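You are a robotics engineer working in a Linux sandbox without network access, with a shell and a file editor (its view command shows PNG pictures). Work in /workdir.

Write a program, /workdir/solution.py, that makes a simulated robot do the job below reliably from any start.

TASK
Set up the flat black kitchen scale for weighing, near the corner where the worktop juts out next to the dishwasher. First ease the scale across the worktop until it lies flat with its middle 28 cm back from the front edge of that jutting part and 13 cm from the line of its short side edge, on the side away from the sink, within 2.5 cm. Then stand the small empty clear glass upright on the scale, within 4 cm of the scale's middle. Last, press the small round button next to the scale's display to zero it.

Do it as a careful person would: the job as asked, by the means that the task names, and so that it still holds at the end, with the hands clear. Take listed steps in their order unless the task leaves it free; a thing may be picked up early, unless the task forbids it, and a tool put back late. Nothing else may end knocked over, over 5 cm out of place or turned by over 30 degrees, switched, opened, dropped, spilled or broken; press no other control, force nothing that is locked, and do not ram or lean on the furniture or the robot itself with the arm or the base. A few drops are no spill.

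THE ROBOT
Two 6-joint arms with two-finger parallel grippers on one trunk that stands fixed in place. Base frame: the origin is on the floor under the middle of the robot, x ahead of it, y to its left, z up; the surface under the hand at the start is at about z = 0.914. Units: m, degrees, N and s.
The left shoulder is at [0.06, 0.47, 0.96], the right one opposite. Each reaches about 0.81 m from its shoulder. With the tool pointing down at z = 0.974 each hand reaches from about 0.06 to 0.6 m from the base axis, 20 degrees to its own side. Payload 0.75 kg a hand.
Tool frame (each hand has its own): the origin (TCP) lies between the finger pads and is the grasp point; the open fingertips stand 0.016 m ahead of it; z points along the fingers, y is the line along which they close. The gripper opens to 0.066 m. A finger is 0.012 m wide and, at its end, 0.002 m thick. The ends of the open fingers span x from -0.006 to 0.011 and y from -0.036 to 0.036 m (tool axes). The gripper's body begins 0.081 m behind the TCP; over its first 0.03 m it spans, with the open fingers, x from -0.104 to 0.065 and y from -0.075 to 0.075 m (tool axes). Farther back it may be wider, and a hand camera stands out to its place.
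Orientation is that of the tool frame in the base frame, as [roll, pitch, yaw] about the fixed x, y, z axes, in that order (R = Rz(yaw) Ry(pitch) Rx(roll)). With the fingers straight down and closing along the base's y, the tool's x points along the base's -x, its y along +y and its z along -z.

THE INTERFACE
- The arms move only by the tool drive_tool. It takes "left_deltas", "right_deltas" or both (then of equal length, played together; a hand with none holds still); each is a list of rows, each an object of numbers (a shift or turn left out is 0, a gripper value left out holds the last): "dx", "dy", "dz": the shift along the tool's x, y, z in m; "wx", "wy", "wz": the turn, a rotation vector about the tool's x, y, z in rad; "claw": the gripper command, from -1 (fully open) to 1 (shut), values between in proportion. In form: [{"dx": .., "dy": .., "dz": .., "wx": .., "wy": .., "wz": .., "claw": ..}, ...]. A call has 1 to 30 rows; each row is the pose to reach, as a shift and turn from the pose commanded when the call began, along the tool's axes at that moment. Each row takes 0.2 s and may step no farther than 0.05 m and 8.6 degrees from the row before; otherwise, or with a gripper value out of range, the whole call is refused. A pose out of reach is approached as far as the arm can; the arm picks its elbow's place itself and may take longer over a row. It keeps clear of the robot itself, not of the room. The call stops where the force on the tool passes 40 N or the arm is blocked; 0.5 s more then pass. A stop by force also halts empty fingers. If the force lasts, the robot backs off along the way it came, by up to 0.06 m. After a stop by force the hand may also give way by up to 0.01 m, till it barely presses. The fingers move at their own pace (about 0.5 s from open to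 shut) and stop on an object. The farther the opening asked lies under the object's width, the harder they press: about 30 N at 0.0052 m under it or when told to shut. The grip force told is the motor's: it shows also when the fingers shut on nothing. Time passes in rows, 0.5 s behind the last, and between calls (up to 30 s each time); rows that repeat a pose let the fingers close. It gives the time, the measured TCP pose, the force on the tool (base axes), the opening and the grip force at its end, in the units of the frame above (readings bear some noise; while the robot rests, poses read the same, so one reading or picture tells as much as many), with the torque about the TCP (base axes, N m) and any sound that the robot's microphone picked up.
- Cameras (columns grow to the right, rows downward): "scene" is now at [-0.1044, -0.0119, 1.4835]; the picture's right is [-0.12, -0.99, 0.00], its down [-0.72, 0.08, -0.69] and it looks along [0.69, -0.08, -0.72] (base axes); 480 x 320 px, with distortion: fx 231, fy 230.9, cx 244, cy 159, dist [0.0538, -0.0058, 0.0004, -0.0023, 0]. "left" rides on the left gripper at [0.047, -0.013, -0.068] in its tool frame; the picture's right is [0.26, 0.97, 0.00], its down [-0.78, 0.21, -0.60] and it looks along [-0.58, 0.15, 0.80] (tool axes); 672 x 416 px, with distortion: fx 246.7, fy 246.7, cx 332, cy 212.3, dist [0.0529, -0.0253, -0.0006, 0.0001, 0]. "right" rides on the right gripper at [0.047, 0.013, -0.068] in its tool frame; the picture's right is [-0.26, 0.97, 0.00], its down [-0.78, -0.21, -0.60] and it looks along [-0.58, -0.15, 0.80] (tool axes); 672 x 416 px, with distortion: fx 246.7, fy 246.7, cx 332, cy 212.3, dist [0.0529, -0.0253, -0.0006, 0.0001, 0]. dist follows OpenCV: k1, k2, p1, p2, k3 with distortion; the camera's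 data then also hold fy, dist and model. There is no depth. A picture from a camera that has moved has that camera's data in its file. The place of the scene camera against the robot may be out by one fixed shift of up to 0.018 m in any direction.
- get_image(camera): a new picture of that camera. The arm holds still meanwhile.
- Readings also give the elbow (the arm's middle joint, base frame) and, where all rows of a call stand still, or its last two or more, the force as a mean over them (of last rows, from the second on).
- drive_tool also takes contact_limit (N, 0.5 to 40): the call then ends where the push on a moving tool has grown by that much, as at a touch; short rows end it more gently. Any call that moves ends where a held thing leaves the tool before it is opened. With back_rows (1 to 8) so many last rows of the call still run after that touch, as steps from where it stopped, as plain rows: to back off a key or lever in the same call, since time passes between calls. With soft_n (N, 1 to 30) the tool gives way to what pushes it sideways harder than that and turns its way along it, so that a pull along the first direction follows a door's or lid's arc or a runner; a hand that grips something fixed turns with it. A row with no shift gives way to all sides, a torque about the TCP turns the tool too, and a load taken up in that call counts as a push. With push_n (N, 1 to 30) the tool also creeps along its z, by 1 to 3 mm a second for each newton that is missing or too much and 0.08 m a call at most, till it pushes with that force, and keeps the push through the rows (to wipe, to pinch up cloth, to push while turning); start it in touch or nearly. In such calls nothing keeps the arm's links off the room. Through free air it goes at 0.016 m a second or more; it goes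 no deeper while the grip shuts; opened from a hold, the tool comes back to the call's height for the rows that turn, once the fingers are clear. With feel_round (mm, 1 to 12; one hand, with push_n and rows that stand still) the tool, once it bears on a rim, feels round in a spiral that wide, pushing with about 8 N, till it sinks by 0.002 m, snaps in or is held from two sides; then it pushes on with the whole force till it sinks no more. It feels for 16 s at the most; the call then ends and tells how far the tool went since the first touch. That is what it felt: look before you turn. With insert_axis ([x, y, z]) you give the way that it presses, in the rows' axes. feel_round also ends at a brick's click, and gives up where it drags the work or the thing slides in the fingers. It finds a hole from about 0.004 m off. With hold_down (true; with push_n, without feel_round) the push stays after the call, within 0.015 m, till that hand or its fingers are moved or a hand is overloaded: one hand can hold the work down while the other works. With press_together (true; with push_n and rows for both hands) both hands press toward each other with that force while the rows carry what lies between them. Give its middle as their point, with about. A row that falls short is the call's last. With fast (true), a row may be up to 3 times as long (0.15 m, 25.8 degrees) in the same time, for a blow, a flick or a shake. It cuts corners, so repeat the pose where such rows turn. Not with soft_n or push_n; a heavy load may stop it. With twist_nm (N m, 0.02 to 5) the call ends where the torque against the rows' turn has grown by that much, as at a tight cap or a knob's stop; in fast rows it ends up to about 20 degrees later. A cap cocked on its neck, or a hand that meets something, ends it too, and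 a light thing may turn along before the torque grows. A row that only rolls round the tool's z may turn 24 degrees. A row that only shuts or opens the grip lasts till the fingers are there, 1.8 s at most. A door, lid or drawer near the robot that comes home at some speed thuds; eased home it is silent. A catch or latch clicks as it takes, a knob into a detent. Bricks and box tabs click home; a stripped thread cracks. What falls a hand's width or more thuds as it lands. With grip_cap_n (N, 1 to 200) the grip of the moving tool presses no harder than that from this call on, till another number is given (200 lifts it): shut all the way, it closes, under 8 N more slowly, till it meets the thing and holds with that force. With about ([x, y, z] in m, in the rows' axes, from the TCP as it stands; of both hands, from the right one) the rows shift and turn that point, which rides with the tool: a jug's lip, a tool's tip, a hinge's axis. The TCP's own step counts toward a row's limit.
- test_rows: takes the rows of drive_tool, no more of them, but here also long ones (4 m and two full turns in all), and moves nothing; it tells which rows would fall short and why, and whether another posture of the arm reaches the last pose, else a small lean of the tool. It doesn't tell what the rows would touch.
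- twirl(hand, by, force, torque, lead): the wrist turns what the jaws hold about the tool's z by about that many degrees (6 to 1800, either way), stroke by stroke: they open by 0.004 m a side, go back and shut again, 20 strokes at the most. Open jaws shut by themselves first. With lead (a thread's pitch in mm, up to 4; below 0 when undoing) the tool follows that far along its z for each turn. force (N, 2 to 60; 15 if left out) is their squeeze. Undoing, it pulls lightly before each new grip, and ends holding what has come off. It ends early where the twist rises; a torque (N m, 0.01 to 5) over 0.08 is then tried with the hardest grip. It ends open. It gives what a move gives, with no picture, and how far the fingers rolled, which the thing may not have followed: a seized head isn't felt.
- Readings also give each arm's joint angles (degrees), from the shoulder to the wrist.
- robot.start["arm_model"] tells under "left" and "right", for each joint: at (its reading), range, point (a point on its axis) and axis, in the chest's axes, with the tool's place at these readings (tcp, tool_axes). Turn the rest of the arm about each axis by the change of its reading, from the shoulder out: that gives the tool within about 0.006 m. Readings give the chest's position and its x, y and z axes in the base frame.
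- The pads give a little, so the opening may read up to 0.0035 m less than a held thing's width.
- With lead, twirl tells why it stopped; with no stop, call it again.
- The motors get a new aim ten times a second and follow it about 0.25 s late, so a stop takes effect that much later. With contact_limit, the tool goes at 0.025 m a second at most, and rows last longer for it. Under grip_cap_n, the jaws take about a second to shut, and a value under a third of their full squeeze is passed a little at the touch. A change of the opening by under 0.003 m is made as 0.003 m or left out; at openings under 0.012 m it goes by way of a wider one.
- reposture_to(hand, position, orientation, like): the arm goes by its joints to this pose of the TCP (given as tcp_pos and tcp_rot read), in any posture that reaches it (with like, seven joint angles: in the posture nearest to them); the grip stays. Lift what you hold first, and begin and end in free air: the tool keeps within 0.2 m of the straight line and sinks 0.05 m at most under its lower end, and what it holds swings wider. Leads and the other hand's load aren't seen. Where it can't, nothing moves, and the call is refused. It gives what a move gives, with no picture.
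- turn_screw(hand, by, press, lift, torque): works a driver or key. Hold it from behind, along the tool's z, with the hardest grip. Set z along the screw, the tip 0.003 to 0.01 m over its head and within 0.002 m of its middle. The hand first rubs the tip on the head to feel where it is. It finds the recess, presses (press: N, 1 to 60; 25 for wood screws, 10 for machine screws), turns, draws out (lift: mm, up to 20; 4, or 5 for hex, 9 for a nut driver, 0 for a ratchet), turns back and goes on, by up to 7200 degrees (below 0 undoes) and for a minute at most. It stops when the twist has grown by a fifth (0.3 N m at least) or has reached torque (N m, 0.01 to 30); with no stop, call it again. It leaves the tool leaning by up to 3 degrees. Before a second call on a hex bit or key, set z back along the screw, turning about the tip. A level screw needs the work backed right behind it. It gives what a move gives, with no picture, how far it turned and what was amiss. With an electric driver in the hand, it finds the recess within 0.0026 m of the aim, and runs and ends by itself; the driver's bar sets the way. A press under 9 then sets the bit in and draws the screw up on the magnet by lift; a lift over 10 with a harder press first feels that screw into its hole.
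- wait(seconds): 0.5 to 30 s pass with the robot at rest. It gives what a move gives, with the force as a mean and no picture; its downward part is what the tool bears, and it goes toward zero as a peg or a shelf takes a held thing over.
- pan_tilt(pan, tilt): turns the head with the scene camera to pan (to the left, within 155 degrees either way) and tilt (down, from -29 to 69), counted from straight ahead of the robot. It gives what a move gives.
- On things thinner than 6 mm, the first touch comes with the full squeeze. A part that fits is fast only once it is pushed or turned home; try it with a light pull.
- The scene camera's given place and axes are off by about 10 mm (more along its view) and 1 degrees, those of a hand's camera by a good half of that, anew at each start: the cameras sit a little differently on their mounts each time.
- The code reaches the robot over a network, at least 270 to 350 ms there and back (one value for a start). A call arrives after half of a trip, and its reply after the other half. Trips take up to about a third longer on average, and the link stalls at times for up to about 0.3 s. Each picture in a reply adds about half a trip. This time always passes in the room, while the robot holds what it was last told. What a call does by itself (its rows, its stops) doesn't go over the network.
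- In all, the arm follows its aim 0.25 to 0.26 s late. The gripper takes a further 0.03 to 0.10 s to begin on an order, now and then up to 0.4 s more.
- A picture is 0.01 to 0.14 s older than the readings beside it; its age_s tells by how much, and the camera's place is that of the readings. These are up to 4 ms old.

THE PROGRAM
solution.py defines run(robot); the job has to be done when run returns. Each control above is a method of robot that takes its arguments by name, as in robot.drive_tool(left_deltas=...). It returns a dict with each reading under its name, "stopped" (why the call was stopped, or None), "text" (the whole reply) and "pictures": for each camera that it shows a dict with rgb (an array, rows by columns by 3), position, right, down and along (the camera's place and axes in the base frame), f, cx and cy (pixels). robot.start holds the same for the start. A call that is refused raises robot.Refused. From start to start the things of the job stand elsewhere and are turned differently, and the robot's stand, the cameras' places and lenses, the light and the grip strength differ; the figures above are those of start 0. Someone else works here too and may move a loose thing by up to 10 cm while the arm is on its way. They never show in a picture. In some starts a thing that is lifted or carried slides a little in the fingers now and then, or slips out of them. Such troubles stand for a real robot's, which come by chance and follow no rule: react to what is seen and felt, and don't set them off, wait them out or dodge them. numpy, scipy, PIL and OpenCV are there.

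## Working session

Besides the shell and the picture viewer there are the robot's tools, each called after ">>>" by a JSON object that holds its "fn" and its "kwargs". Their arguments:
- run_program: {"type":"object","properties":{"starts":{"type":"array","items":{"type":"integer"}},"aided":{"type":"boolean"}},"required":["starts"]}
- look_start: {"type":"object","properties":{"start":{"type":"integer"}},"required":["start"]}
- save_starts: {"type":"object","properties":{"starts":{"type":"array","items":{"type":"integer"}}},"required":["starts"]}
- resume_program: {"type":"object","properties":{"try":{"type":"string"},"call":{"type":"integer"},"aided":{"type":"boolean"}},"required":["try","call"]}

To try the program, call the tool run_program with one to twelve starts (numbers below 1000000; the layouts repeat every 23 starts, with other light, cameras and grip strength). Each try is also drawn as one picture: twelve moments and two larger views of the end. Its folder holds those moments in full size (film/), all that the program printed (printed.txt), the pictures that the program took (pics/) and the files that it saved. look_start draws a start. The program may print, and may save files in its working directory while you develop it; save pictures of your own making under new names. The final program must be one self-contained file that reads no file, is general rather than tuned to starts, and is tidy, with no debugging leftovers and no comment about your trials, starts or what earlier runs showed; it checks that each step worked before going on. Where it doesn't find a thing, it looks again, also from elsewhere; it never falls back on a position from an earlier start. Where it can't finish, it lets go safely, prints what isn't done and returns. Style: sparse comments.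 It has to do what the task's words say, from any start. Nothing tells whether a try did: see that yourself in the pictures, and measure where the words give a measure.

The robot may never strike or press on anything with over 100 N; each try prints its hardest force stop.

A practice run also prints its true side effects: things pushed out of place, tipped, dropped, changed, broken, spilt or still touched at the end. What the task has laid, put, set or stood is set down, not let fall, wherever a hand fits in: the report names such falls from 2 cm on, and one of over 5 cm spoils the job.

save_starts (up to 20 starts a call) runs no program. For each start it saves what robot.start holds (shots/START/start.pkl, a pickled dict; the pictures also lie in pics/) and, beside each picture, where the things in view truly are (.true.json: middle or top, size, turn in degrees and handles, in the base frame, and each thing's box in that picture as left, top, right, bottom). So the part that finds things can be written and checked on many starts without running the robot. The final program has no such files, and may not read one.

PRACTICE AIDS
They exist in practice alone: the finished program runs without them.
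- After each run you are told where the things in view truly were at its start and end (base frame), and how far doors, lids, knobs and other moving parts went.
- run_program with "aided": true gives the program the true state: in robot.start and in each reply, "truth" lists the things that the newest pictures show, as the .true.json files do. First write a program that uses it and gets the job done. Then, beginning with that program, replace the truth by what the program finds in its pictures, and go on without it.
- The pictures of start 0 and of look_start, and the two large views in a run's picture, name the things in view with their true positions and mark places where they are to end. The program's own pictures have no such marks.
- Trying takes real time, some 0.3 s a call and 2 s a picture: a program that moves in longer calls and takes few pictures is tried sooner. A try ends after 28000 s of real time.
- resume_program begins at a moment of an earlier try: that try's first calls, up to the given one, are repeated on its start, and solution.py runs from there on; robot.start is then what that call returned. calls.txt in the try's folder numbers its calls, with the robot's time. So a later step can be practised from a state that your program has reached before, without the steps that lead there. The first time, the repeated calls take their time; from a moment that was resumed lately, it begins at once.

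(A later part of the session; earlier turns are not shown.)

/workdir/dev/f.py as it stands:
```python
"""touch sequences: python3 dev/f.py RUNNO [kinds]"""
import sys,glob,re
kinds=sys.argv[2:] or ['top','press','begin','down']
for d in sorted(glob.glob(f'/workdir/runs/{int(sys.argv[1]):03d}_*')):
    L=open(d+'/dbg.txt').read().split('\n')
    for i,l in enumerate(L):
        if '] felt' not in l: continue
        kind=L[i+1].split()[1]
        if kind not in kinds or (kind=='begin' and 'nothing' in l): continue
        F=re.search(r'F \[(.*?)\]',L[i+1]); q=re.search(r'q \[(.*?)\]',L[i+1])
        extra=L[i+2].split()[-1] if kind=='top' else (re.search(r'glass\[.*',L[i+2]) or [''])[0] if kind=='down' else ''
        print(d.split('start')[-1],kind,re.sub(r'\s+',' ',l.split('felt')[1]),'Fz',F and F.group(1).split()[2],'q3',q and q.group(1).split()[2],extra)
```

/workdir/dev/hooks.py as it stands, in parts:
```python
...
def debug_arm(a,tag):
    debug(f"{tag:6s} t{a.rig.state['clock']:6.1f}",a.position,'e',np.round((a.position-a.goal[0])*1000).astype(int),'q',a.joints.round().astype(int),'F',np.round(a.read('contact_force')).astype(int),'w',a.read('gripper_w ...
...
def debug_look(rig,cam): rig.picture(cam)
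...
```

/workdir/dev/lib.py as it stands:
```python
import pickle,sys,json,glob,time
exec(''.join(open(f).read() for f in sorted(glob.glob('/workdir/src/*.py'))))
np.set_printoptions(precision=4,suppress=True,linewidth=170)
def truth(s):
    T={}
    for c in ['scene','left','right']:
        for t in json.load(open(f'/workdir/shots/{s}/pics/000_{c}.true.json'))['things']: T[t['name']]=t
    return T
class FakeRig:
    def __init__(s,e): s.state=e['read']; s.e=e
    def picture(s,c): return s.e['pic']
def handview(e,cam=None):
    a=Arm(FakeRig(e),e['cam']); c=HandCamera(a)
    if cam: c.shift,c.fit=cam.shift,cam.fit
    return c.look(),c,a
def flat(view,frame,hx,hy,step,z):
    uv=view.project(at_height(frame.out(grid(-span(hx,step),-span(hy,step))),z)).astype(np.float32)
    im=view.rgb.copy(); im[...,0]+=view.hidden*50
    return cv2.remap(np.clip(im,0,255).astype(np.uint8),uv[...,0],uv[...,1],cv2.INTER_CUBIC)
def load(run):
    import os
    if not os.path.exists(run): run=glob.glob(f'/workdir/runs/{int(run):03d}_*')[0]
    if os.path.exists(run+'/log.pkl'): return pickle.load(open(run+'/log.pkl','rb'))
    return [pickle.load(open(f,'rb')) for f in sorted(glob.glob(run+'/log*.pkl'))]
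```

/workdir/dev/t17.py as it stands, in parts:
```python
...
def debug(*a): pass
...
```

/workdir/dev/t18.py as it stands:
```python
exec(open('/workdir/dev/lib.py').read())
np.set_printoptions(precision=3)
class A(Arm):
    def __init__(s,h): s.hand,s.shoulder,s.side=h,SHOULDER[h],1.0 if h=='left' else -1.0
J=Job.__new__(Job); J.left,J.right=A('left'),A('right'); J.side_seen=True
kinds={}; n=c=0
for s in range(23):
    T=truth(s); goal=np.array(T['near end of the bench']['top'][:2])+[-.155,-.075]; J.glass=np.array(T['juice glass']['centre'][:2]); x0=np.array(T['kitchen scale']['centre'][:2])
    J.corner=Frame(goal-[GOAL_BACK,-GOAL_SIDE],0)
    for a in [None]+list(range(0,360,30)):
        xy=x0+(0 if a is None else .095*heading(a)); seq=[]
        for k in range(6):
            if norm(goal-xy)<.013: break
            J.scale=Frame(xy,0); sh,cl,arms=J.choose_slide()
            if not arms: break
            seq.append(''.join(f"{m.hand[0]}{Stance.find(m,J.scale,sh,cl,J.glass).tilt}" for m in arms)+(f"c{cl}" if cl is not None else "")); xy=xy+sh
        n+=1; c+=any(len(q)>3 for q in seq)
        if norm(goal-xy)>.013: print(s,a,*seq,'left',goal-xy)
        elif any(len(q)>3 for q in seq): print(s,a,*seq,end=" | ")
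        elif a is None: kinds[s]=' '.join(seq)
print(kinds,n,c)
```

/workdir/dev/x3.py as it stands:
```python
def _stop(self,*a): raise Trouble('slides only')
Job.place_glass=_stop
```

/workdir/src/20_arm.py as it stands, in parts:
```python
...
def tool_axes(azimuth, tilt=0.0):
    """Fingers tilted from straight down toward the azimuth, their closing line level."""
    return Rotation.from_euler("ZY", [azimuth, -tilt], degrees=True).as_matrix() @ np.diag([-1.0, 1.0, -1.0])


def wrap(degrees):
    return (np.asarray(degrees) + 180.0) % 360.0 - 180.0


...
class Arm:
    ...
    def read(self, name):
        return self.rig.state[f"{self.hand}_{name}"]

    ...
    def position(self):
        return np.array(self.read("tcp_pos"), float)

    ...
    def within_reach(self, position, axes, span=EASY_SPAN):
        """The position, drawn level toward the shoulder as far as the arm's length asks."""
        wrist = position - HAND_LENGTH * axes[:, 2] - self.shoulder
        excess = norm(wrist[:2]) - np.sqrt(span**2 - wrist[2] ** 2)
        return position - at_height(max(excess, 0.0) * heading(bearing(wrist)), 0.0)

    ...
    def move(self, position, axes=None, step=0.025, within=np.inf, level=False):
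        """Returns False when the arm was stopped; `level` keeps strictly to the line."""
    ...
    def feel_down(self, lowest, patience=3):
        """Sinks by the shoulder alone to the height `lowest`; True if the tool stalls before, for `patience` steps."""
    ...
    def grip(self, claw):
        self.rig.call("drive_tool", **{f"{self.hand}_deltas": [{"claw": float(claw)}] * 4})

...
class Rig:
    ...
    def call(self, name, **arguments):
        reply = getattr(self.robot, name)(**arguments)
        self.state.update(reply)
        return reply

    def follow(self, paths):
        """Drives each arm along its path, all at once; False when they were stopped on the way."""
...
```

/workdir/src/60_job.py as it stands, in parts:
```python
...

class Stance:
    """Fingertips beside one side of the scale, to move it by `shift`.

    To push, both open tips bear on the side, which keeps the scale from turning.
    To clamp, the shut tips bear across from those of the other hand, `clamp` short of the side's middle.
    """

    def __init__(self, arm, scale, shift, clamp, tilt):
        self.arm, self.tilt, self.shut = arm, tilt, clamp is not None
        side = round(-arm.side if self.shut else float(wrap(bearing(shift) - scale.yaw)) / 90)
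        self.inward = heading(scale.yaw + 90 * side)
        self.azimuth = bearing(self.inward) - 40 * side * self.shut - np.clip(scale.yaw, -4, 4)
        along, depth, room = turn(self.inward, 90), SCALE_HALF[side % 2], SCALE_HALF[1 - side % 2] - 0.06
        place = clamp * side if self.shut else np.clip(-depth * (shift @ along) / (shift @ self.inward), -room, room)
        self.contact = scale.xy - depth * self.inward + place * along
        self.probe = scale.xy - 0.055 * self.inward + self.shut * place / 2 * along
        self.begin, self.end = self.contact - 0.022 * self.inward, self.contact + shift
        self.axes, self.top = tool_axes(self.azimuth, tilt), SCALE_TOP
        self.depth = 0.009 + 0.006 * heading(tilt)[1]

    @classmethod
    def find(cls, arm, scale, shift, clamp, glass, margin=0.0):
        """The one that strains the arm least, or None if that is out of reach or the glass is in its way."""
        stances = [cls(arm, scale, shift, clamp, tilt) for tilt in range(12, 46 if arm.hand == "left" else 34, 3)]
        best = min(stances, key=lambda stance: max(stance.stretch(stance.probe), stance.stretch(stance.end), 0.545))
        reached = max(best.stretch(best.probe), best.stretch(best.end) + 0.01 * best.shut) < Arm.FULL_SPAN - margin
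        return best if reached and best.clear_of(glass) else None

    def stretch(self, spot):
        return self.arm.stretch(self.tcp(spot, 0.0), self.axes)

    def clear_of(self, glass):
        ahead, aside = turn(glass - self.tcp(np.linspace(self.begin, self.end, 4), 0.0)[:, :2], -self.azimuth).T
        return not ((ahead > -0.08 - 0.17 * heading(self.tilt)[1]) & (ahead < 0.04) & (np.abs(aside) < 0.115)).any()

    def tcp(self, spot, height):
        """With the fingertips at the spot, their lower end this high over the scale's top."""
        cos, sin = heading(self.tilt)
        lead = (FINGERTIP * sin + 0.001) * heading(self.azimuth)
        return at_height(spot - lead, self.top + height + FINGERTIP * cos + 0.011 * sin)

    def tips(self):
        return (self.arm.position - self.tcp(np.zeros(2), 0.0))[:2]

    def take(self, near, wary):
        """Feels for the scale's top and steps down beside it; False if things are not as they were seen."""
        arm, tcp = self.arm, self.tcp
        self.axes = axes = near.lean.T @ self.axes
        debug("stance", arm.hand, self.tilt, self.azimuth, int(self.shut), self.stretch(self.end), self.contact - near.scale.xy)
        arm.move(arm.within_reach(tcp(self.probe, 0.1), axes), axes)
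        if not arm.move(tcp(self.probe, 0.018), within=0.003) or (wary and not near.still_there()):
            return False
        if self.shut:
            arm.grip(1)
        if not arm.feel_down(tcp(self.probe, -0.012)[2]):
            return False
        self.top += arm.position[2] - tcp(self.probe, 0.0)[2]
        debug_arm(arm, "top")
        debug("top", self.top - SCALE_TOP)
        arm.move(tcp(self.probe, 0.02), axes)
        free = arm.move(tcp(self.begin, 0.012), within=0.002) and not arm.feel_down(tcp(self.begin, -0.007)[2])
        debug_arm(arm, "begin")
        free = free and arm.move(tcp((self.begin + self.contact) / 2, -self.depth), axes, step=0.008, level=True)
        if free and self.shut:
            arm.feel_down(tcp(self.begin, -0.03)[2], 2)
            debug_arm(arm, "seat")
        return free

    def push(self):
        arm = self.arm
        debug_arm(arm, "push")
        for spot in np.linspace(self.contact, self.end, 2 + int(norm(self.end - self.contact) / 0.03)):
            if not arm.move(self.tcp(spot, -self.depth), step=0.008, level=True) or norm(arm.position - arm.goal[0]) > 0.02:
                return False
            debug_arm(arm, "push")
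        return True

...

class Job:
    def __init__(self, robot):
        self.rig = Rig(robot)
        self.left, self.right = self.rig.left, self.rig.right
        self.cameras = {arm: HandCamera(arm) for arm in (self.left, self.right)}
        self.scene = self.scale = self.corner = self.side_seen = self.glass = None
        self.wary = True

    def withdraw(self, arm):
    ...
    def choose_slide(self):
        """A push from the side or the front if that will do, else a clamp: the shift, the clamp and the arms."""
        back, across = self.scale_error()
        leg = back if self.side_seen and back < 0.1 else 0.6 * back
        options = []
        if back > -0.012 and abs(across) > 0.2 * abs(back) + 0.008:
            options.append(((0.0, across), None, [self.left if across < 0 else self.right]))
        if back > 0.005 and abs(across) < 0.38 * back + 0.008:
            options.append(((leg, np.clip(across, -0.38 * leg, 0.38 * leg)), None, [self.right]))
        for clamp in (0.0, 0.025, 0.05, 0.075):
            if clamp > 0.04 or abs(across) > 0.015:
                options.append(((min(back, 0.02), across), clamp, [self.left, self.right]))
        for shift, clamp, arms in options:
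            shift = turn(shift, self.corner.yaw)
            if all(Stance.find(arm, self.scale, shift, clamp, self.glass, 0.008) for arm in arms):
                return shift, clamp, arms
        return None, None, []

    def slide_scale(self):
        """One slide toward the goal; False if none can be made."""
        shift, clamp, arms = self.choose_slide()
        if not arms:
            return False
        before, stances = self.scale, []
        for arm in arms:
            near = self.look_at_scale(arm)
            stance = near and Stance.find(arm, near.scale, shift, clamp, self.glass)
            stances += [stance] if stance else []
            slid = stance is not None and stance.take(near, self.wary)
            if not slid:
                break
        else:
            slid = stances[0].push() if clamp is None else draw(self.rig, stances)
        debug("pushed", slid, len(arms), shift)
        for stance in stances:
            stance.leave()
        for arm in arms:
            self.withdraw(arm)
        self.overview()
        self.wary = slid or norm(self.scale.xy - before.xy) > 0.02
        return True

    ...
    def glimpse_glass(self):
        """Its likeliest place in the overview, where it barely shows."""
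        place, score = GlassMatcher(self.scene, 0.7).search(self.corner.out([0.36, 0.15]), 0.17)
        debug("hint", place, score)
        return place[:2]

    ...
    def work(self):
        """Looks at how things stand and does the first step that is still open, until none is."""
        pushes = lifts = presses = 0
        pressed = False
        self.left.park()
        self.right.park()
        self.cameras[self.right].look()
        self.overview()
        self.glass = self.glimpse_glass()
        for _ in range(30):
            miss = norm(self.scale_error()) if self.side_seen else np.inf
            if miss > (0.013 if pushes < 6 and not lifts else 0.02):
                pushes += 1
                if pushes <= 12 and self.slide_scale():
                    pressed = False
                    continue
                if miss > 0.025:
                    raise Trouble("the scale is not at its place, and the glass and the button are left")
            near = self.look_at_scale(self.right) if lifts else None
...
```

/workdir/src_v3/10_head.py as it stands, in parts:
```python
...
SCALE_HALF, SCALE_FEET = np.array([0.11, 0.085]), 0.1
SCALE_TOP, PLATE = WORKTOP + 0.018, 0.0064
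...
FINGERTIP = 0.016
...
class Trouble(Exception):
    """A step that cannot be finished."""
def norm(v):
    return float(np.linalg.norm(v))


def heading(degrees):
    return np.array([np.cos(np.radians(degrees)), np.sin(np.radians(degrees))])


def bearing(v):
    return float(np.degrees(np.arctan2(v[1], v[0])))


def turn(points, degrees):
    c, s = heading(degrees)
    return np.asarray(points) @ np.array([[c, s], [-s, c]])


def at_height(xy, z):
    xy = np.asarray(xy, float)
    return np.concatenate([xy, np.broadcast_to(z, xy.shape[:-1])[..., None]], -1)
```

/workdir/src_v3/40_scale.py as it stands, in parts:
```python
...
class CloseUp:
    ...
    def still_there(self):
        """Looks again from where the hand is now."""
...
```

```bash
cd /workdir && python3 dev/s.py 28 && grep -v TRUTH runs/028_start63/dbg.txt | cut -c1-200 | head -120
```

```text
028_start33 E(131,-44,-1d) Lt24 st6 ok E(176,0,-1d) Rt12 st6 ok E(63,-1,2d) Rt30 st9 ok E(-4,-2,2d) ok E(-43,-1,2d) Lt45s st13 Rt33s st4 ok E(-7,-6,1d) g0.52 servo0.37@22 servo0.32@23 servo0.35@24 servo0.36@25 w54 un0.97 E(-8,-5,1d) on(-4,-6)0.53 on(-10,-2)0.37 btn0.67@32 on(-12,-4)0.35 click E(-7,-6,1d) on(-6,-6)0.53 ink29
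028_start43 E(152,68,1d) Rt12 st9 ok E(218,-8,-2d) Rt12 st4 ok E(82,6,-0d) Rt12 st9 ok E(-1,1,-1d) ok E(-61,10,-1d) close0.52@13 Lt45s st4 Rt12s st16 ok E(-58,6,-4d) close0.59@20 Lt45s st9 Rt12s st8 ok E(-5,-4,-4d) g0.58 w55 un1.00 on(-8,-2)0.52 on(-4,-2)0.35 on(-2,0)0.34 click E(-5,-4,-4d) on(-10,-4)0.52 ink30
028_start51 E(143,-40,1d) close0.57@2 Rt12 st24 ABORT@3 E(168,-10,1d) close0.57@5 Rt12 ok E(68,-1,-1d) Rt30 st4 ok E(6,-2,1d) ok E(-19,-32,1d) ABORT@12 Lt45s Rt33s ok E(-18,-10,10d) close0.55@19 g0.52 w55 W57 W54 un0.91 E(-16,-10,10d) on(-10,24)0.51 on(-20,20)0.34 on(26,32)0.29 click E(-16,-10,10d) on(-6,26)0.51 ink29
028_start63 E(179,-40,-0d) close0.57@2 Rt12 st8 ok E(79,-4,-2d) Rt12 st4 ok E(-3,2,-1d) ok E(-33,-49,-1d) ABORT@10 ABORT@12 ABORT@14 Lt45s Rt12s ok E(-33,-20,10d) Lt45s st8 ABORT@22 ABORT@24 E(-32,-21,11d) ABORT@26 Lt45s ABORT@28 E(-32,-30,15d) ABORT@30 ABORT@32 ABORT@34 ABORT@36 E(-32,-30,15d)
[1] scale error [ 0.1792 -0.0402] [ 0.3161 -0.1207] -0.479 -0.321 False
[1] hint [0.5586 0.0876 0.961 ] 0.353
[2] close right 0.568 (array([ 0.328 , -0.1198]), 0.0053, array([1.3, 1.1, 1.2])) [0.0036 0.0053 0.0057] 0.717
[2] stance right 12 0.0 0 0.465 [-0.1101 -0.0079]
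[3] still there [-0.008   0.0001]
[3] felt [ 4.9  3.2  3.1  3.5 -0.   0.1  0.1]
[3] top    t  33.2 [ 0.2693 -0.1208  0.9517] e [ 1 -1  5] q [ 65  11  98 -13  70  71] F [ -7 -13   9] w 0.065
[3] top 0.002
[3] felt nothing [2.2 4.3 2.4 3.7 2.  4.6]
[3] begin  t  43.1 [ 0.1907 -0.128   0.9431] e [-1  0 -3] q [ 76   6 107 -14  69  82] F [-1 -5  1] w 0.066
[3] push   t  44.3 [ 0.202  -0.1284  0.9409] e [-1 -1 -1] q [ 74   5 108 -14  65  81] F [ 4 17  1] w 0.066
[3] push   t  45.5 [ 0.21   -0.1268  0.9419] e [-4  1  0] q [ 73   5 108 -14  65  79] F [ -8 -13   0] w 0.066
[3] push   t  47.1 [ 0.2385 -0.1256  0.9418] e [0 0 0] q [ 69   7 105 -14  65  76] F [ -9 -12  -1] w 0.066
[3] push   t  48.7 [ 0.2645 -0.124   0.9413] e [1 0 0] q [ 66   9 102 -14  65  72] F [-11 -15   1] w 0.066
[3] push   t  50.3 [ 0.288  -0.1219  0.9413] e [-1  0  0] q [ 63  11  99 -14  65  69] F [-10 -12  -2] w 0.066
[3] push   t  52.0 [ 0.3138 -0.1219  0.9412] e [ 0 -1  0] q [ 59  14  96 -13  66  65] F [-13 -14   0] w 0.066
[3] push   t  53.5 [ 0.3399 -0.1185  0.9412] e [1 0 0] q [ 57  16  92 -13  66  63] F [-15 -14   2] w 0.066
[3] pushed True 1 [0.1256 0.0091]
[4] scale error [ 0.0787 -0.0035] [ 0.4417 -0.1156] -1.973 -0.389 True
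[5] close right 0.727 (array([ 0.458 , -0.1157]), 0.0039, array([1.9, 1. , 1.1])) [0.005  0.0047 0.0049] 0.762
[5] stance right 12 0.0 0 0.517 [-0.1099  0.0057]
[6] still there [-0.004   0.0001]
[6] felt [ 2.3  3.   3.9  3.2  0.7  1.2 -0.  -0. ]
[6] top    t  89.7 [ 0.4002 -0.1152  0.9513] e [ 2 -1  7] q [ 51  25  77 -12  74  55] F [-3 -5 10] w 0.066
[6] top 0.001
[6] felt nothing [5.9 1.3 4.  3.4 2.7 2.3 3.4]
[6] begin  t  99.5 [ 0.3202 -0.1098  0.9412] e [-1  0 -1] q [ 60  18  90 -13  71  64] F [ 0 -1  4] w 0.066
[6] push   t 100.8 [ 0.3322 -0.1084  0.9413] e [-1  1  0] q [ 58  18  90 -13  67  63] F [10 18  1] w 0.066
[6] push   t 102.0 [ 0.3409 -0.1089  0.9413] e [-3  1  0] q [ 57  18  89 -13  68  62] F [-12 -15  -4] w 0.066
[6] push   t 103.6 [ 0.3672 -0.1089  0.9415] e [-3  2  0] q [ 54  21  85 -12  69  59] F [-14 -14  -2] w 0.066
[6] push   t 105.2 [ 0.3961 -0.1125  0.9415] e [0 0 0] q [ 51  24  80 -12  70  56] F [-16 -15  -3] w 0.066
[6] push   t 106.8 [ 0.4221 -0.1142  0.9412] e [0 0 0] q [ 49  27  76 -12  71  53] F [-18 -15  -1] w 0.066
[6] pushed True 1 [ 0.0787 -0.0041]
[7] scale error [-0.0028  0.0019] [ 0.5268 -0.1179] -1.313 -0.663 True
[7] pushed True ------------ phase 2 [0.03 0.05]
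[9] scale error [-0.0327 -0.0486] [ 0.5258 -0.1166] -1.282 -0.724 True
[9] hint [0.547  0.0912 0.967 ] 0.427
[10] close left 0.659 (array([ 0.5469, -0.1034]), 0.0045, array([-3.2,  0.7,  4.3])) [ 0.0063  0.0017 -0.0034] 0.624
[10] pushed False 2 [-0.0333 -0.0482]
[11] scale error [-0.0329 -0.0479] [ 0.5271 -0.119 ] -1.357 -0.588 True
[12] close left 0.705 (array([ 0.5398, -0.1251]), 0.0108, array([-4.8,  2.5,  2.4])) [ 0.0063  0.0017 -0.0034] 0.624
[12] pushed False 2 [-0.0334 -0.0476]
[13] scale error [-0.0331 -0.0479] [ 0.528  -0.1188] -1.359 -0.606 True
[14] close left 0.727 (array([ 0.5406, -0.1248]), 0.0097, array([-4.9,  2.3,  2.6])) [ 0.0063  0.0017 -0.0034] 0.624
[14] pushed False 2 [-0.0336 -0.0476]
[15] scale error [-0.0326 -0.0496] [ 0.5257 -0.1125] -1.147 -0.953 True
[16] close left 0.727 (array([ 0.5414, -0.125 ]), 0.0104, array([-4.9,  2.4,  2.7])) [ 0.0057  0.002  -0.0032] 0.634
[16] stance left 45 -50.0 1 0.543 [-0.0733  0.0865]
[16] felt [ 1.8  0.5  4.5  3.8  0.9  4.8  0.9  2.4  1.  -0.  -0. ]
[16] top    t 208.4 [ 0.4972 -0.0611  0.9442] e [ 0 -2  8] q [-51  46  49   4  43   2] F [-7  8  5] w 0.0
[16] top -0.007
[16] felt nothing [0.7 0.2 0.2 1.6 4.  2.1 3.7 4.8 2.1]
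[16] begin  t 225.2 [ 0.4602 -0.0054  0.9366] e [0 1 7] q [-51  31  78   5  29   1] F [-2  2  4] w 0.0
[16] felt [11.6  2.5  2.3  0.5 -0. ]
[16] seat   t 231.3 [ 0.4616 -0.0208  0.926 ] e [ 2 -3 10] q [-52  34  77   6  27  -1] F [-10  14   3] w 0.0
[17] close right 0.795 (array([ 0.5399, -0.1201]), 0.0046, array([2. , 1. , 1.4])) [0.005  0.0047 0.0049] 0.762
[17] stance right 12 50.0 1 0.428 [-0.0767 -0.0835]
[17] felt [ 1.6  4.1  0.3  4.4  1.5  2.9 -0.  -0.   0.1]
[17] top    t 253.4 [ 0.4971 -0.1763  0.948 ] e [-1  2  7] q [ 33  29  70   1  72 -16] F [-15 -10   7] w 0.0
[17] top -0.002
[17] felt nothing [6.  3.3 1.  3.9 2.  2.8]
[17] begin  t 263.6 [ 0.459  -0.2309  0.941 ] e [-1 -2 -1] q [ 30  18  90   2  64 -19] F [ 0 -1  5] w 0.0
[17] felt [ 2.5  3.2  1.7  0.1 -0.1]
[17] seat   t 269.9 [ 0.4602 -0.2182  0.9306] e [1 0 8] q [ 32  19  90   1  60 -17] F [-6 -6 10] w 0.0
[17] push   t 275.1 [ 0.4645 -0.0278  0.926 ] e [ 5  5 10] q [-52  36  73   7  29  -3] F [-14  24   7] w 0.0
[17] push   t 275.1 [ 0.4631 -0.2112  0.9306] e [ 3 -8  8] q [ 33  20  88   0  62 -16] F [-18 -19   7] w 0.0
[17] push   t 287.1 [ 0.4297 -0.0741  0.9277] e [18 12 12] q [-58  39  66  16  34 -15] F [-5 26  8] w 0.0
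[18] push   t 287.1 [ 0.4287 -0.2535  0.9305] e [2 4 8] q [ 30  11 102   2  56 -20] F [14 11  2] w 0.0
[19] pushed True 2 [-0.0335 -0.049 ]
[20] scale error [-0.0331 -0.0203] [ 0.5276 -0.1442] 10.096 -0.785 True
[21] close left 0.727 (array([ 0.5368, -0.154 ]), 0.0121, array([-4.8,  2.7,  2.6])) [ 0.0057  0.002  -0.0032] 0.634
[21] stance left 45 -43.904 1 0.575 [-0.0149  0.0837]
[22] still there [-0.0078 -0.0019]
[22] felt nothing [25.9]
[22] pushed False 2 [-0.0334 -0.0199]
[23] scale error [-0.0319 -0.0212] [ 0.5258 -0.1451] 10.602 -0.656 True
[24] close left 0.659 (array([ 0.5401, -0.1385]), 0.0089, array([-3.3,  1.5,  3.1])) [ 0.0057  0.002  -0.0032] 0.634
[24] pushed False 2 [-0.0321 -0.0208]
[25] scale error [-0.0319 -0.0211] [ 0.5257 -0.1451] 10.591 -0.654 True
[26] close left 0.682 (array([ 0.5371, -0.1416]), 0.0101, array([-3.6,  1.8,  2.9])) [ 0.0057  0.002  -0.0032] 0.634
[26] pushed False 2 [-0.0321 -0.0208]
[27] scale error [-0.0324 -0.0213] [ 0.5268 -0.1442] 10.623 -0.712 True
[28] close left 0.75 (array([ 0.5361, -0.1518]), 0.0115, array([-4.8,  2.6,  2.7])) [ 0.0057  0.002  -0.0032] 0.634
[28] stance left 45 -43.377 1 0.574 [-0.0157  0.0835]
[28] felt nothing [  4.    8.3  -3.8   3.6 -14.7  17.   -2.4  -2.6   2.8  -0.3  -0.1 -10.2  21.8]
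[28] pushed False 2 [-0.0327 -0.0209]
[29] scale error [-0.0316 -0.0297] [ 0.5246 -0.1371] 14.805 -0.612 True
[30] close left 0.773 (array([ 0.5376, -0.1304]), 0.0115, array([-3.2,  1.9,  3. ])) [ 0.0057  0.002  -0.0032] 0.634
[30] pushed False 2 [-0.0319 -0.0293]
[31] scale error [-0.0316 -0.0298] [ 0.5246 -0.137 ] 14.781 -0.62 True
[32] close left 0.818 (array([ 0.5384, -0.124 ]), 0.015, array([-2.6,  2.4,  4.4])) [ 0.0057  0.002  -0.0032] 0.634
[32] pushed False 2 [-0.0319 -0.0294]
[33] scale error [-0.0315 -0.0298] [ 0.5243 -0.1369] 14.796 -0.631 True
[34] close left 0.795 (array([ 0.5392, -0.1245]), 0.0107, array([-2.5,  1.3,  3.5])) [ 0.0057  0.002  -0.0032] 0.634
[34] pushed False 2 [-0.0318 -0.0294]
[35] scale error [-0.0316 -0.0298] [ 0.5245 -0.1368] 14.768 -0.625 True
[36] close left 0.795 (array([ 0.538 , -0.1233]), 0.0138, array([-2.4,  2.1,  4. ])) [ 0.0057  0.002  -0.0032] 0.634
[36] pushed False 2 [-0.0319 -0.0294]
[37] scale error [-0.0316 -0.0297] [ 0.5246 -0.1372] 14.783 -0.604 True
```

```bash
cd /workdir && python3 dev/t18.py; python3 dev/f.py 28 top seat; python3 dev/f.py 27 top seat
```

```text
0 0 l42r24c0.0 | 0 30 l42r30c0.0 | 0 330 l45r15c0.0 | 2 0 l45r21c0.0 | 2 30 l45r27c0.0 | 3 30 l45r12c0.0 r12 | 3 60 l42r12c0.0 r12 | 4 30 l39r12c0.0 r12 | 4 60 l33r12c0.0 r12 | 5 0 l45r24c0.0 r24 | 5 30 l45r30c0.0 r21 | 8 0 l42r12c0.0 | 8 30 l42r12c0.0 | 8 60 l36r12c0.0 r12 | 11 0 l42r27c0.0 | 11 30 l42r33c0.0 | 11 60 l33r33c0.0 r21 | 12 0 l45r21c0.0 | 12 30 l45r24c0.0 | 12 60 l45r24c0.0 r12 | 13 0 l45r21c0.05 | 13 30 l39r21c0.075 | 13 60 l36r21c0.075 | 13 90 l39r18c0.025 r12 | 18 0 l33r12c0.0 r12 | 18 30 l27r12c0.025 r12 | 19 30 l33r12c0.05 | 19 60 l33r12c0.025 r12 | 21 30 l45r12c0.0 r12 | 21 60 l45r12c0.0 r12 | 22 30 l45r12c0.0 r12 | {0: 'l42 r12', 1: 'l24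 r12 r12', 2: 'l42 r12 r12', 3: 'r12 r12', 4: 'r12 r12', 5: 'l45 r12 r15', 6: 'r12 r12', 7: 'r12 r12', 8: 'l30 r12 r12', 9: 'r12 r12 r12', 10: 'l24 r12 r18', 11: 'l30 r12 r21', 12: 'r12', 13: 'r12', 14: 'r12 r12 r18', 15: 'r12 r12 r12', 16: 'l27 r12 r12', 17: 'l30 r12 r12', 18: 'l18 r12 r12', 19: 'r12 r12', 20: 'r12 r12 r12', 21: 'r12 r12', 22: 'r12 r12'} 299 31
33 top  [ 1.7 3.1 2.9 1.2 4.2 -0.2 0.2 -0. ] Fz 9 q3 69 0.006
33 top  [-1.9 4.2 3.4 3.9 2.8 1.1 5.9 2. 0.1 -0.1 -0.2] Fz 11 q3 71 -0.001
33 top  [-0.5 0.2 4.9 1.2 3.7 1.8 3.7 2. 5. 0.1 0.1 -0. ] Fz 9 q3 63 -0.004
33 top  [-1.4 2. 3.4 2.5 1.4 3.7 -0. 0.1 -0.1] Fz 8 q3 52 0.007
33 seat  [6.4 3.6 1. 0.3 0.1] Fz 10 q3 74 
33 top  [-0.4 2.1 6.8 -0.5 2.4 4.8 2.6 -0.1 0.1 -0. ] Fz 7 q3 64 0.001
33 seat  [ 3.9 5.3 0.3 -0. ] Fz 10 q3 82 
43 top  [ 2.8 2.9 5. 2.4 1.9 2.2 0.1 -0. 0.1] Fz 13 q3 109 -0.001
43 top  [ 3.3 1.5 3.4 3.5 2.1 0.7 -0. 0.1] Fz 13 q3 96 0.002
43 top  [ 3. 3.6 1.2 3.9 2.1 0.3 0.1 -0. ] Fz 7 q3 77 0.002
43 top  [ 0.5 1.5 7.1 2.1 2.8 1.4 3.9 4.1 -0. 0.1 -0.1] Fz 0 q3 36 -0.002
43 seat  [ 4. 0.9 -0.1] Fz 5 q3 70 
43 top  [ 2.1 0.8 2.3 5.8 2.5 2.3 1.7 1.2 0.1 -0. ] Fz 7 q3 64 -0.001
43 seat  [0.9 0.5 0.1 1.2 0.3 1.7 1.2 0.5 0.2] Fz 23 q3 86 
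43 top  [ 5.3 0.9 -0.9 2.8 0.6 3.4 1.4 -0. -0.1] Fz 5 q3 42 -0.002
43 seat  [ 1.9 2.1 -0. 0.1] Fz 2 q3 72 
43 top  [ 0.9 0.8 2.6 5.8 0.6 2.6 0.1 -0. -0. ] Fz 11 q3 65 -0.001
43 seat  [0.9 1.1 0.8 0.2 0.6 0.2 0.7] Fz 20 q3 86 
51 top  [ 7.6 0.5 4.6 2. 3.4 -0. -0. -0. ] Fz 7 q3 70 0.001
51 top  [ 6.1 0.3 2.7 4.4 0.4 1.8 0.5 -0. 0.2] Fz 6 q3 64 0.001
51 top  [ 2.7 -4.9 5.2 -0.6 0.5 0.4 -0.1 0.1 -0. ] Fz 8 q3 23 0.004
51 seat  [1.6 9.7 0.1 0.1] Fz 4 q3 64 
51 top  [ 1.3 6.5 2.1 1.8 2.9 4.1 0.9 2.2 2.5 -0. 0.1 -0.2] Fz 5 q3 62 -0.004
51 seat  [ 2.4 3. -0. 0.1] Fz 15 q3 85 
63 top  [ 4.9 3.2 3.1 3.5 -0. 0.1 0.1] Fz 9 q3 98 0.002
63 top  [ 2.3 3. 3.9 3.2 0.7 1.2 -0. -0. ] Fz 10 q3 77 0.001
63 top  [ 1.8 0.5 4.5 3.8 0.9 4.8 0.9 2.4 1. -0. -0. ] Fz 5 q3 49 -0.007
63 seat  [11.6 2.5 2.3 0.5 -0. ] Fz 3 q3 77 
63 top  [ 1.6 4.1 0.3 4.4 1.5 2.9 -0. -0. 0.1] Fz 7 q3 70 -0.002
63 seat  [ 2.5 3.2 1.7 0.1 -0.1] Fz 10 q3 90 
23 top  [ 1.3 3.5 2.3 4.3 1.9 3.5 -0. -0. 0.1] Fz 7 q3 82 -0.001
23 seat  [ 0.3 2.3 3.3 0.1 -0. -0.1] Fz 8 q3 92 
23 top  [-0.1 6.3 0.9 3.8 4.8 2.3 1.2 -0. 0.1] Fz 3 q3 62 0.0
23 seat  [ 4.4 0.8 -0. 0.1] Fz 10 q3 74 
23 top  [ 1. -0.1 1.7 4.2 -0.4 1.1 4.3 0.1 -0. 0.1] Fz 7 q3 54 -0.0
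23 seat  [ 2. 1.2 1.7 -0. -0. ] Fz 10 q3 76 
23 top  [ 1.4 3. 6. 1.2 3. 1.9 4.5 0.1 -0. -0. ] Fz 4 q3 67 0.0
23 seat  [ 2.6 1.7 0.1 -0. 0.1] Fz 8 q3 85 
```

```bash
cd /workdir && grep -n -E "reposture_to|get_image" runs/028_start63/calls.txt | cut -c1-110 | head -30; for s in 33 43 51; do echo $s; grep -n -E "reposture_to" runs/028_start$s/calls.txt | cut -c1-70 | head -12; done; grep -rl press_together runs/*/calls.txt | head
```

```text
1:1 2.0 s reposture_to
2:2 3.4 s reposture_to
3:3 3.6 s get_image
5:5 5.8 s get_image
7:7 12.9 s get_image
10:10 25.6 s get_image
38:38 62.4 s reposture_to
39:39 62.7 s get_image
41:41 68.5 s get_image
44:44 81.5 s get_image
71:71 115.4 s reposture_to
72:72 115.7 s get_image
73:73 119.1 s reposture_to
74:74 120.1 s reposture_to
75:75 120.4 s get_image
76:76 120.8 s get_image
78:78 128.7 s get_image
80:80 141.0 s reposture_to
81:81 142.0 s reposture_to
82:82 142.3 s get_image
84:84 149.9 s get_image
86:86 158.8 s reposture_to
87:87 159.8 s reposture_to
88:88 160.2 s get_image
90:90 167.6 s get_image
92:92 177.1 s reposture_to
93:93 178.1 s reposture_to
94:94 178.4 s get_image
96:96 185.6 s get_image
130:130 234.8 s get_image
33
1:1 2.0 s reposture_to
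2:2 4.0 s reposture_to
37:37 58.7 s reposture_to
75:75 115.5 s reposture_to
117:117 180.4 s reposture_to
119:119 184.3 s reposture_to
120:120 185.4 s reposture_to
214:214 324.1 s reposture_to
217:217 330.1 s reposture_to
266:266 416.1 s reposture_to
291:291 461.4 s reposture_to
296:296 479.5 s reposture_to
43
1:1 1.9 s reposture_to
2:2 3.6 s reposture_to
35:35 49.3 s reposture_to
70:70 100.4 s reposture_to
105:105 149.1 s reposture_to
107:107 152.8 s reposture_to
108:108 153.8 s reposture_to
204:204 293.8 s reposture_to
207:207 298.9 s reposture_to
302:302 438.4 s reposture_to
305:305 443.5 s reposture_to
359:359 535.9 s reposture_to
51
1:1 2.0 s reposture_to
2:2 3.8 s reposture_to
16:16 37.0 s reposture_to
52:52 96.2 s reposture_to
86:86 151.7 s reposture_to
88:88 155.8 s reposture_to
89:89 156.8 s reposture_to
95:95 176.1 s reposture_to
96:96 177.2 s reposture_to
194:194 340.7 s reposture_to
197:197 347.0 s reposture_to
244:244 461.9 s reposture_to
```

```bash
cd /workdir && cp -r src src_v4 && python3 - <<'EOF'
import re
p='src/60_job.py'
s=open(p).read()
a=s.index('class Stance:'); b=s.index('class Job:')
new='''class Stance:
    """Fingertips beside one side of the scale, to move it by `shift`.

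    To push, both open tips bear on the side, which keeps the scale from turning.
    To clamp, the shut tips bear across from those of the other hand, `clamp` short of the side's middle.
    """

    def __init__(self, arm, scale, shift, clamp, tilt):
        self.arm, self.tilt, self.shut = arm, tilt, clamp is not None
        side = round(-arm.side if self.shut else float(wrap(bearing(shift) - scale.yaw)) / 90)
        self.inward = heading(scale.yaw + 90 * side)
        self.azimuth = bearing(self.inward) - 40 * side * self.shut - np.clip(scale.yaw, -4, 4)
        along, depth, room = turn(self.inward, 90), SCALE_HALF[side % 2], SCALE_HALF[1 - side % 2] - 0.06
        place = clamp * side if self.shut else np.clip(-depth * (shift @ along) / (shift @ self.inward), -room, room)
        self.contact = scale.xy - depth * self.inward + place * along
        self.begin, self.end = self.contact - 0.022 * self.inward, self.contact + shift
        self.probe = self.begin if self.shut else scale.xy - 0.055 * self.inward
        self.axes, self.top = tool_axes(self.azimuth, tilt), SCALE_TOP
        self.depth = 0.009 + 0.006 * heading(tilt)[1]
        self.stretch = max(arm.stretch(self.tcp(spot, 0.0), self.axes) for spot in (self.probe, self.contact, self.end))

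    @classmethod
    def easiest(cls, arm, scale, shift, clamp):
        stances = [cls(arm, scale, shift, clamp, tilt) for tilt in range(12, 46 if arm.hand == "left" else 34, 3)]
        return min(stances, key=lambda stance: max(stance.stretch, 0.545))

    def feasible(self, glass):
        ahead, aside = turn(glass - self.tcp(np.linspace(self.begin, self.end, 4), 0.0)[:, :2], -self.azimuth).T
        in_the_way = (ahead > -0.08 - 0.17 * heading(self.tilt)[1]) & (ahead < 0.04) & (np.abs(aside) < 0.115)
        return self.stretch < (0.585 if self.shut else 0.595) and not in_the_way.any()

    def tcp(self, spot, height):
        """With the fingertips at the spot, their lower end this high over the scale's top."""
        cos, sin = heading(self.tilt)
        lead = (FINGERTIP * sin + 0.001) * heading(self.azimuth)
        return at_height(spot - lead, self.top + height + FINGERTIP * cos + 0.011 * sin)

    def tips(self):
        return (self.arm.position - self.tcp(np.zeros(2), 0.0))[:2]

    def take(self, near, wary):
        """Finds its height by touch and steps down beside the scale; False if things are not as they were seen."""
        arm, tcp = self.arm, self.tcp
        self.axes = axes = near.lean.T @ self.axes
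        debug("stance", arm.hand, self.tilt, self.azimuth, int(self.shut), self.stretch, self.contact - near.scale.xy)
        arm.move(arm.within_reach(tcp(self.probe, 0.1), axes), axes)
        if not arm.move(tcp(self.probe, 0.018), within=0.003) or (wary and not near.still_there()):
            return False
        if self.shut:
            arm.grip(1)
            arm.move(tcp(self.probe, 0.003), step=0.008, within=0.003)
            seated = arm.feel_down(tcp(self.probe, -0.032)[2])
            debug_arm(arm, "seat")
            return seated
        if not arm.feel_down(tcp(self.probe, -0.012)[2]):
            return False
        self.top += arm.position[2] - tcp(self.probe, 0.0)[2]
        debug_arm(arm, "top")
        debug("top", self.top - SCALE_TOP)
        arm.move(tcp(self.probe, 0.02), axes)
        free = arm.move(tcp(self.begin, 0.012), within=0.002) and not arm.feel_down(tcp(self.begin, -0.007)[2])
        debug_arm(arm, "begin")
        return free and arm.move(tcp((self.begin + self.contact) / 2, -self.depth), axes, step=0.008, level=True)

'''
c=s.index('    def push(self):')
s=s[:a]+new+s[c:]
s=s.replace("if all(Stance.find(arm, self.scale, shift, clamp, self.glass, 0.008) for arm in arms):","if all(Stance.easiest(arm, self.scale, shift, clamp).feasible(self.glass) for arm in arms):")
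s=s.replace("""            stance = near and Stance.find(arm, near.scale, shift, clamp, self.glass)
            stances += [stance] if stance else []
            slid = stance is not None and stance.take(near, self.wary)
""","""            stances += [Stance.easiest(arm, near.scale, shift, clamp)] if near else []
            slid = near is not None and stances[-1].take(near, self.wary)
""")
s=s.replace("""        shift, clamp, arms = self.choose_slide()
        if not arms:""","""        self.glass = self.glimpse_glass()
        shift, clamp, arms = self.choose_slide()
        if not arms:""")
open(p,'w').write(s)
t=open('dev/t18.py').read().replace("Stance.find(m,J.scale,sh,cl,J.glass)","Stance.easiest(m,J.scale,sh,cl)")
open('dev/t18.py','w').write(t)
EOF
python3 dev/t18.py
cat > dev/x4.py <<'EOF'
def draw(rig, stances):
    L,R=[s.arm for s in stances]
    def both(tag):
        debug_arm(L,tag); debug_arm(R,tag); debug('gap',norm(L.position[:2]-R.position[:2]))
    both('seated')
    rig.follow({a:[a.goal,(a.position+at_height(0.012*s.inward,0.0),a.goal[1])] for a,s in zip((L,R),stances)})
    both('eased')
    def rows(a,shift,n):
        return [dict(zip(('dx','dy','dz'),map(float,a.aim[1].T@at_height(shift*k/n,0.0)))) for k in range(1,n+1)]
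    mid=R.aim[1].T@((L.position-R.position)/2)
    for k in range(2):
        r=rig.call('drive_tool',left_deltas=rows(L,np.zeros(2),8),right_deltas=rows(R,np.zeros(2),8),push_n=8,press_together=True,about=mid.tolist())
        debug(r['text']); both('press')
    shift=stances[0].end-stances[0].contact
    r=rig.call('drive_tool',left_deltas=rows(L,shift,15),right_deltas=rows(R,shift,15),push_n=8,press_together=True,about=mid.tolist())
    debug(r['text']); both('drag'); debug_look(rig,'scene')
    raise Trouble('test end')
EOF
sh dev/build.sh dev/x3.py dev/x4.py
```

```text
0 0 l42r21c0.0 | 0 30 l42r24c0.0 | 0 330 l42r12c0.0 | 2 0 l45r18c0.0 | 2 30 l45r21c0.0 | 3 30 l45r12c0.0 r12 | 3 60 l42r12c0.0 r12 | 4 30 l39r12c0.0 r12 | 4 60 l33r12c0.0 r12 | 5 0 l45r21c0.0 r24 | 5 30 l45r24c0.0 r21 | 8 0 l42r12c0.0 | 8 30 l42r12c0.0 | 8 60 l36r12c0.0 r12 | 11 0 l42r21c0.0 | 11 30 l42r27c0.0 | 11 60 l33r27c0.0 r21 | 12 0 l45r18c0.0 | 12 30 l45r21c0.0 | 12 60 l45r18c0.0 r12 | 13 0 l42r12c0.05 | 13 30 l39r12c0.075 | 13 60 l36r12c0.075 | 13 90 l39r12c0.025 r12 | 18 0 l33r12c0.0 r12 | 18 30 l27r12c0.025 r12 | 19 30 l33r12c0.05 | 19 60 l33r12c0.025 r12 | 21 30 l45r12c0.0 r12 | 21 60 l45r12c0.0 r12 | 22 30 l45r12c0.0 r12 | {0: 'l42 r12', 1: 'l24 r12 r12', 2: 'l42 r12 r12', 3: 'r12 r12', 4: 'r12 r12', 5: 'l45 r12 r15', 6: 'r12 r12', 7: 'r12 r12', 8: 'l30 r12 r12', 9: 'r12 r12 r12', 10: 'l24 r12 r18', 11: 'l30 r12 r21', 12: 'r12', 13: 'r12', 14: 'r12 r12 r18', 15: 'r12 r12 r12', 16: 'l27 r12 r12', 17: 'l30 r12 r12', 18: 'l18 r12 r12', 19: 'r12 r12', 20: 'r12 r12 r12', 21: 'r12 r12', 22: 'r12 r12'} 299 31
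```

>>> {"fn": "resume_program", "kwargs": {"try": "028_start63", "call": 74, "aided": true}}

```text
start 63: the program ran to its end; ended at 266 s after 83 calls; force stops 1, the hardest at 40 N; side effects: none; picture: runs/029_start63/film.png
truly, at the start (base frame, m): kitchen scale middle [0.321, -0.122, 0.923], turned -90.0 degrees; near end of the bench top [0.655, -0.095, 0.914], turned -90.0 degrees; juice glass middle [0.563, 0.086, 0.952], turned 68.0 degrees; kitchen scale tare button middle [0.235, -0.177, 0.933], slid to -0.0 (shut 0.0, open 0.002); used dinner plate middle [0.615, -0.41, 0.926], turned -90.0 degrees; dishwasher start button middle [0.377, 0.132, 0.808], slid to -0.0 (shut 0.0, open 0.003); dishwasher quick button middle [0.377, 0.19, 0.808], slid to -0.0 (shut 0.0, open 0.003); dishwasher power button middle [0.377, 0.248, 0.808], slid to -0.0 (shut 0.0, open 0.003); cutlery drawer middle [0.526, -0.34, 0.751], slid to 0.0 (shut 0.0, open 0.59); used cereal bowl middle [0.56, -0.65, 0.948], turned -90.0 degrees; spray trigger middle [0.715, 0.115, 1.144], turned to -0.0 degrees (shut 0.0, open 22.0)
truly, at the end (base frame, m): kitchen scale middle [0.524, -0.174, 0.923], turned -98.0 degrees; near end of the bench top [0.655, -0.095, 0.914], turned -90.0 degrees; juice glass middle [0.563, 0.086, 0.952], turned 68.0 degrees; kitchen scale tare button middle [0.431, -0.216, 0.933], slid to -0.0 (shut 0.0, open 0.002); salad spinner bowl middle [0.588, 0.392, 0.984], turned -90.0 degrees; salad spinner basket middle [0.588, 0.392, 0.977], turned -90.0 degrees; striped tea towel middle [0.478, 0.648, 0.929], its own corners [[0.507, 0.755, 0.843], [0.314, 0.615, 0.861], [0.511, 0.55, 0.921], [0.376, 0.661, 0.941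]], 25% lying open; used dinner plate middle [0.615, -0.41, 0.926], turned -90.0 degrees; used cereal bowl middle [0.56, -0.65, 0.948], turned -90.0 degrees; dishwasher power button middle [0.377, 0.248, 0.808], slid to -0.0 (shut 0.0, open 0.003); frying pan middle [0.699, 0.47, 0.986], turned 77.0 degrees; dishwasher quick button middle [0.377, 0.19, 0.808], slid to -0.0 (shut 0.0, open 0.003); printed drying mat middle [0.666, 0.453, 0.917], turned -90.0 degrees
truly, parts that move: kitchen scale tare button slides from 0 (shut) to 2 (open) mm: -0 at the start, -0 to -0 on the way, -0 at the end; dishwasher start button slides from 0 (shut) to 3 (open) mm: -0 at the start, -0 to -0 on the way, -0 at the end; dishwasher quick button slides from 0 (shut) to 3 (open) mm: -0 at the start, -0 to -0 on the way, -0 at the end; dishwasher power button slides from 0 (shut) to 3 (open) mm: -0 at the start, -0 to -0 on the way, -0 at the end; cutlery drawer slides from 0 (shut) to 590 (open) mm: 0 at the start, 0 to 0 on the way, 0 at the end; spray trigger turns from 0 (shut) to 22 (open) degrees: -0 at the start, -0 to -0 on the way, -0 at the end; utensil drawer slides from 0 (shut) to 590 (open) mm: 0 at the start, 0 to 0 on the way, 0 at the end
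Not done: test end
```

```bash
cd /workdir && grep -v -E "^(left_|right_|chest|head|clock)" runs/029_start63/dbg.txt | cut -c1-330
```

```text
[0]    TRUTH right scale[ 0.537 -0.124  0.923]y-91t0 glass[0.563 0.086 0.952]y68t0
[1] scale error [-0.033  -0.0477] [ 0.5281 -0.12  ] -1.392 -0.54 True
[1] hint [0.5442 0.0868 0.971 ] 0.33
[1] hint [0.5442 0.0868 0.971 ] 0.33
[2] close left 0.705 (array([ 0.5402, -0.1255]), 0.0106, array([-4.8,  2.4,  2.4])) [ 0.006   0.0017 -0.003 ] 0.618
[2] stance left 42 -50.0 1 0.544 [-0.0729  0.0868]
[3] still there [-0.0157  0.0124]
[3] felt [ 3.9  4.4  4.2  2.   4.9  0.7  3.6  2.8  1.1  0.1 -0. ]
[3] seat   t 157.2 [ 0.4609 -0.006   0.9269] e [1 1 6] q [-51  33  75   6  34   0] F [-8 12  7] w 0.0
[4] close right 0.795 (array([ 0.541 , -0.1201]), 0.0051, array([2. , 1. , 1.2])) [0.004  0.0051 0.0059] 0.721
[4] stance right 12 50.0 1 0.478 [-0.077  -0.0832]
[5] still there [-0.026 -0.013]
[5] pushed False 2 [-0.0335 -0.0474]
[6] scale error [-0.0326 -0.0481] [ 0.527  -0.1182] -1.33 -0.639 True
[6] hint [0.545  0.0882 0.971 ] 0.434
[7] close left 0.75 (array([ 0.5404, -0.1254]), 0.0106, array([-4.8,  2.4,  2.5])) [ 0.006   0.0017 -0.003 ] 0.618
[7] stance left 42 -50.0 1 0.545 [-0.073   0.0867]
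[7] felt [ 3.6  5.3  3.   3.2  2.8  3.2  2.2  3.2  1.1 -0.  -0. ]
[7] seat   t 220.7 [ 0.4578 -0.0076  0.927 ] e [-2 -1  6] q [-51  33  75   5  34   0] F [-2  5  9] w 0.0
[8] close right 0.841 (array([ 0.541, -0.12 ]), 0.0049, array([2. , 1. , 1.2])) [0.004  0.0051 0.0059] 0.721
[8] stance right 12 50.0 1 0.478 [-0.077  -0.0832]
[8] felt [ 3.   3.2  2.8  3.   3.2  4.1  2.8 -0.  -0.  -0. ]
[8] seat   t 242.9 [ 0.4592 -0.2292  0.9302] e [0 0 7] q [ 30  19  90   2  63 -19] F [-7 -3 13] w 0.0
[8] seated t 242.9 [ 0.458  -0.0076  0.9269] e [-2 -1  6] q [-51  33  75   5  34   0] F [-4  5  9] w 0.0
[8] seated t 242.9 [ 0.4592 -0.2292  0.9302] e [0 0 7] q [ 30  19  90   2  63 -19] F [-7 -3 13] w 0.0
[8] gap 0.222
[8] eased  t 243.8 [ 0.4571 -0.0172  0.9271] e [-1  2  0] q [-52  35  71   6  38  -1] F [-10  16  -1] w 0.0
[8] eased  t 243.8 [ 0.4603 -0.217   0.9312] e [1 0 1] q [ 32  21  87   2  65 -18] F [-15 -10  -3] w 0.0
[8] gap 0.2
[8] clock: 246.3
left joints allow a turn about the tool's z of: [170.0, -170.0]
right joints allow a turn about the tool's z of: [190.0, -160.0]
[8] press  t 246.3 [ 0.4618 -0.0267  0.9275] e [ 4 -7  1] q [-52  38  66   6  40  -2] F [-16  27  -1] w 0.0
[8] press  t 246.3 [ 0.4639 -0.2114  0.9335] e [4 6 3] q [ 32  22  85   0  66 -16] F [-16 -18   1] w 0.0
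[8] gap 0.185
[8] clock: 248.7
left joints allow a turn about the tool's z of: [170.0, -170.0]
right joints allow a turn about the tool's z of: [190.0, -160.0]
[8] press  t 248.7 [ 0.4636 -0.0269  0.9273] e [ 6 -7  0] q [-52  38  66   7  41  -2] F [-17  30   0] w 0.0
[8] press  t 248.7 [ 0.4646 -0.2115  0.9336] e [5 6 3] q [ 32  22  85   0  66 -16] F [-15 -19   0] w 0.0
[8] gap 0.185
[8] clock: 252.5
left joints allow a turn about the tool's z of: [180.0, -160.0]
right joints allow a turn about the tool's z of: [190.0, -150.0]
[8] drag   t 252.5 [ 0.4497 -0.0652  0.9285] e [ -8 -46   2] q [-56  44  55  12  46 -10] F [-11  37  -1] w 0.0
[8] drag   t 252.5 [ 0.4349 -0.2511  0.9314] e [-25 -34   1] q [ 30  14  98   0  61 -18] F [15  1  7] w 0.0
[8] gap 0.186
[9]    TRUTH scene scale[ 0.521 -0.167  0.923]y-97t0 glass[0.563 0.086 0.952]y68t0
[9]    ! 254.0 drive_tool stopped in row 2 (left hand): the force on the tool passed its limit at 40 N (the readings are from after the stop); the commanded pose is now the measured one
```

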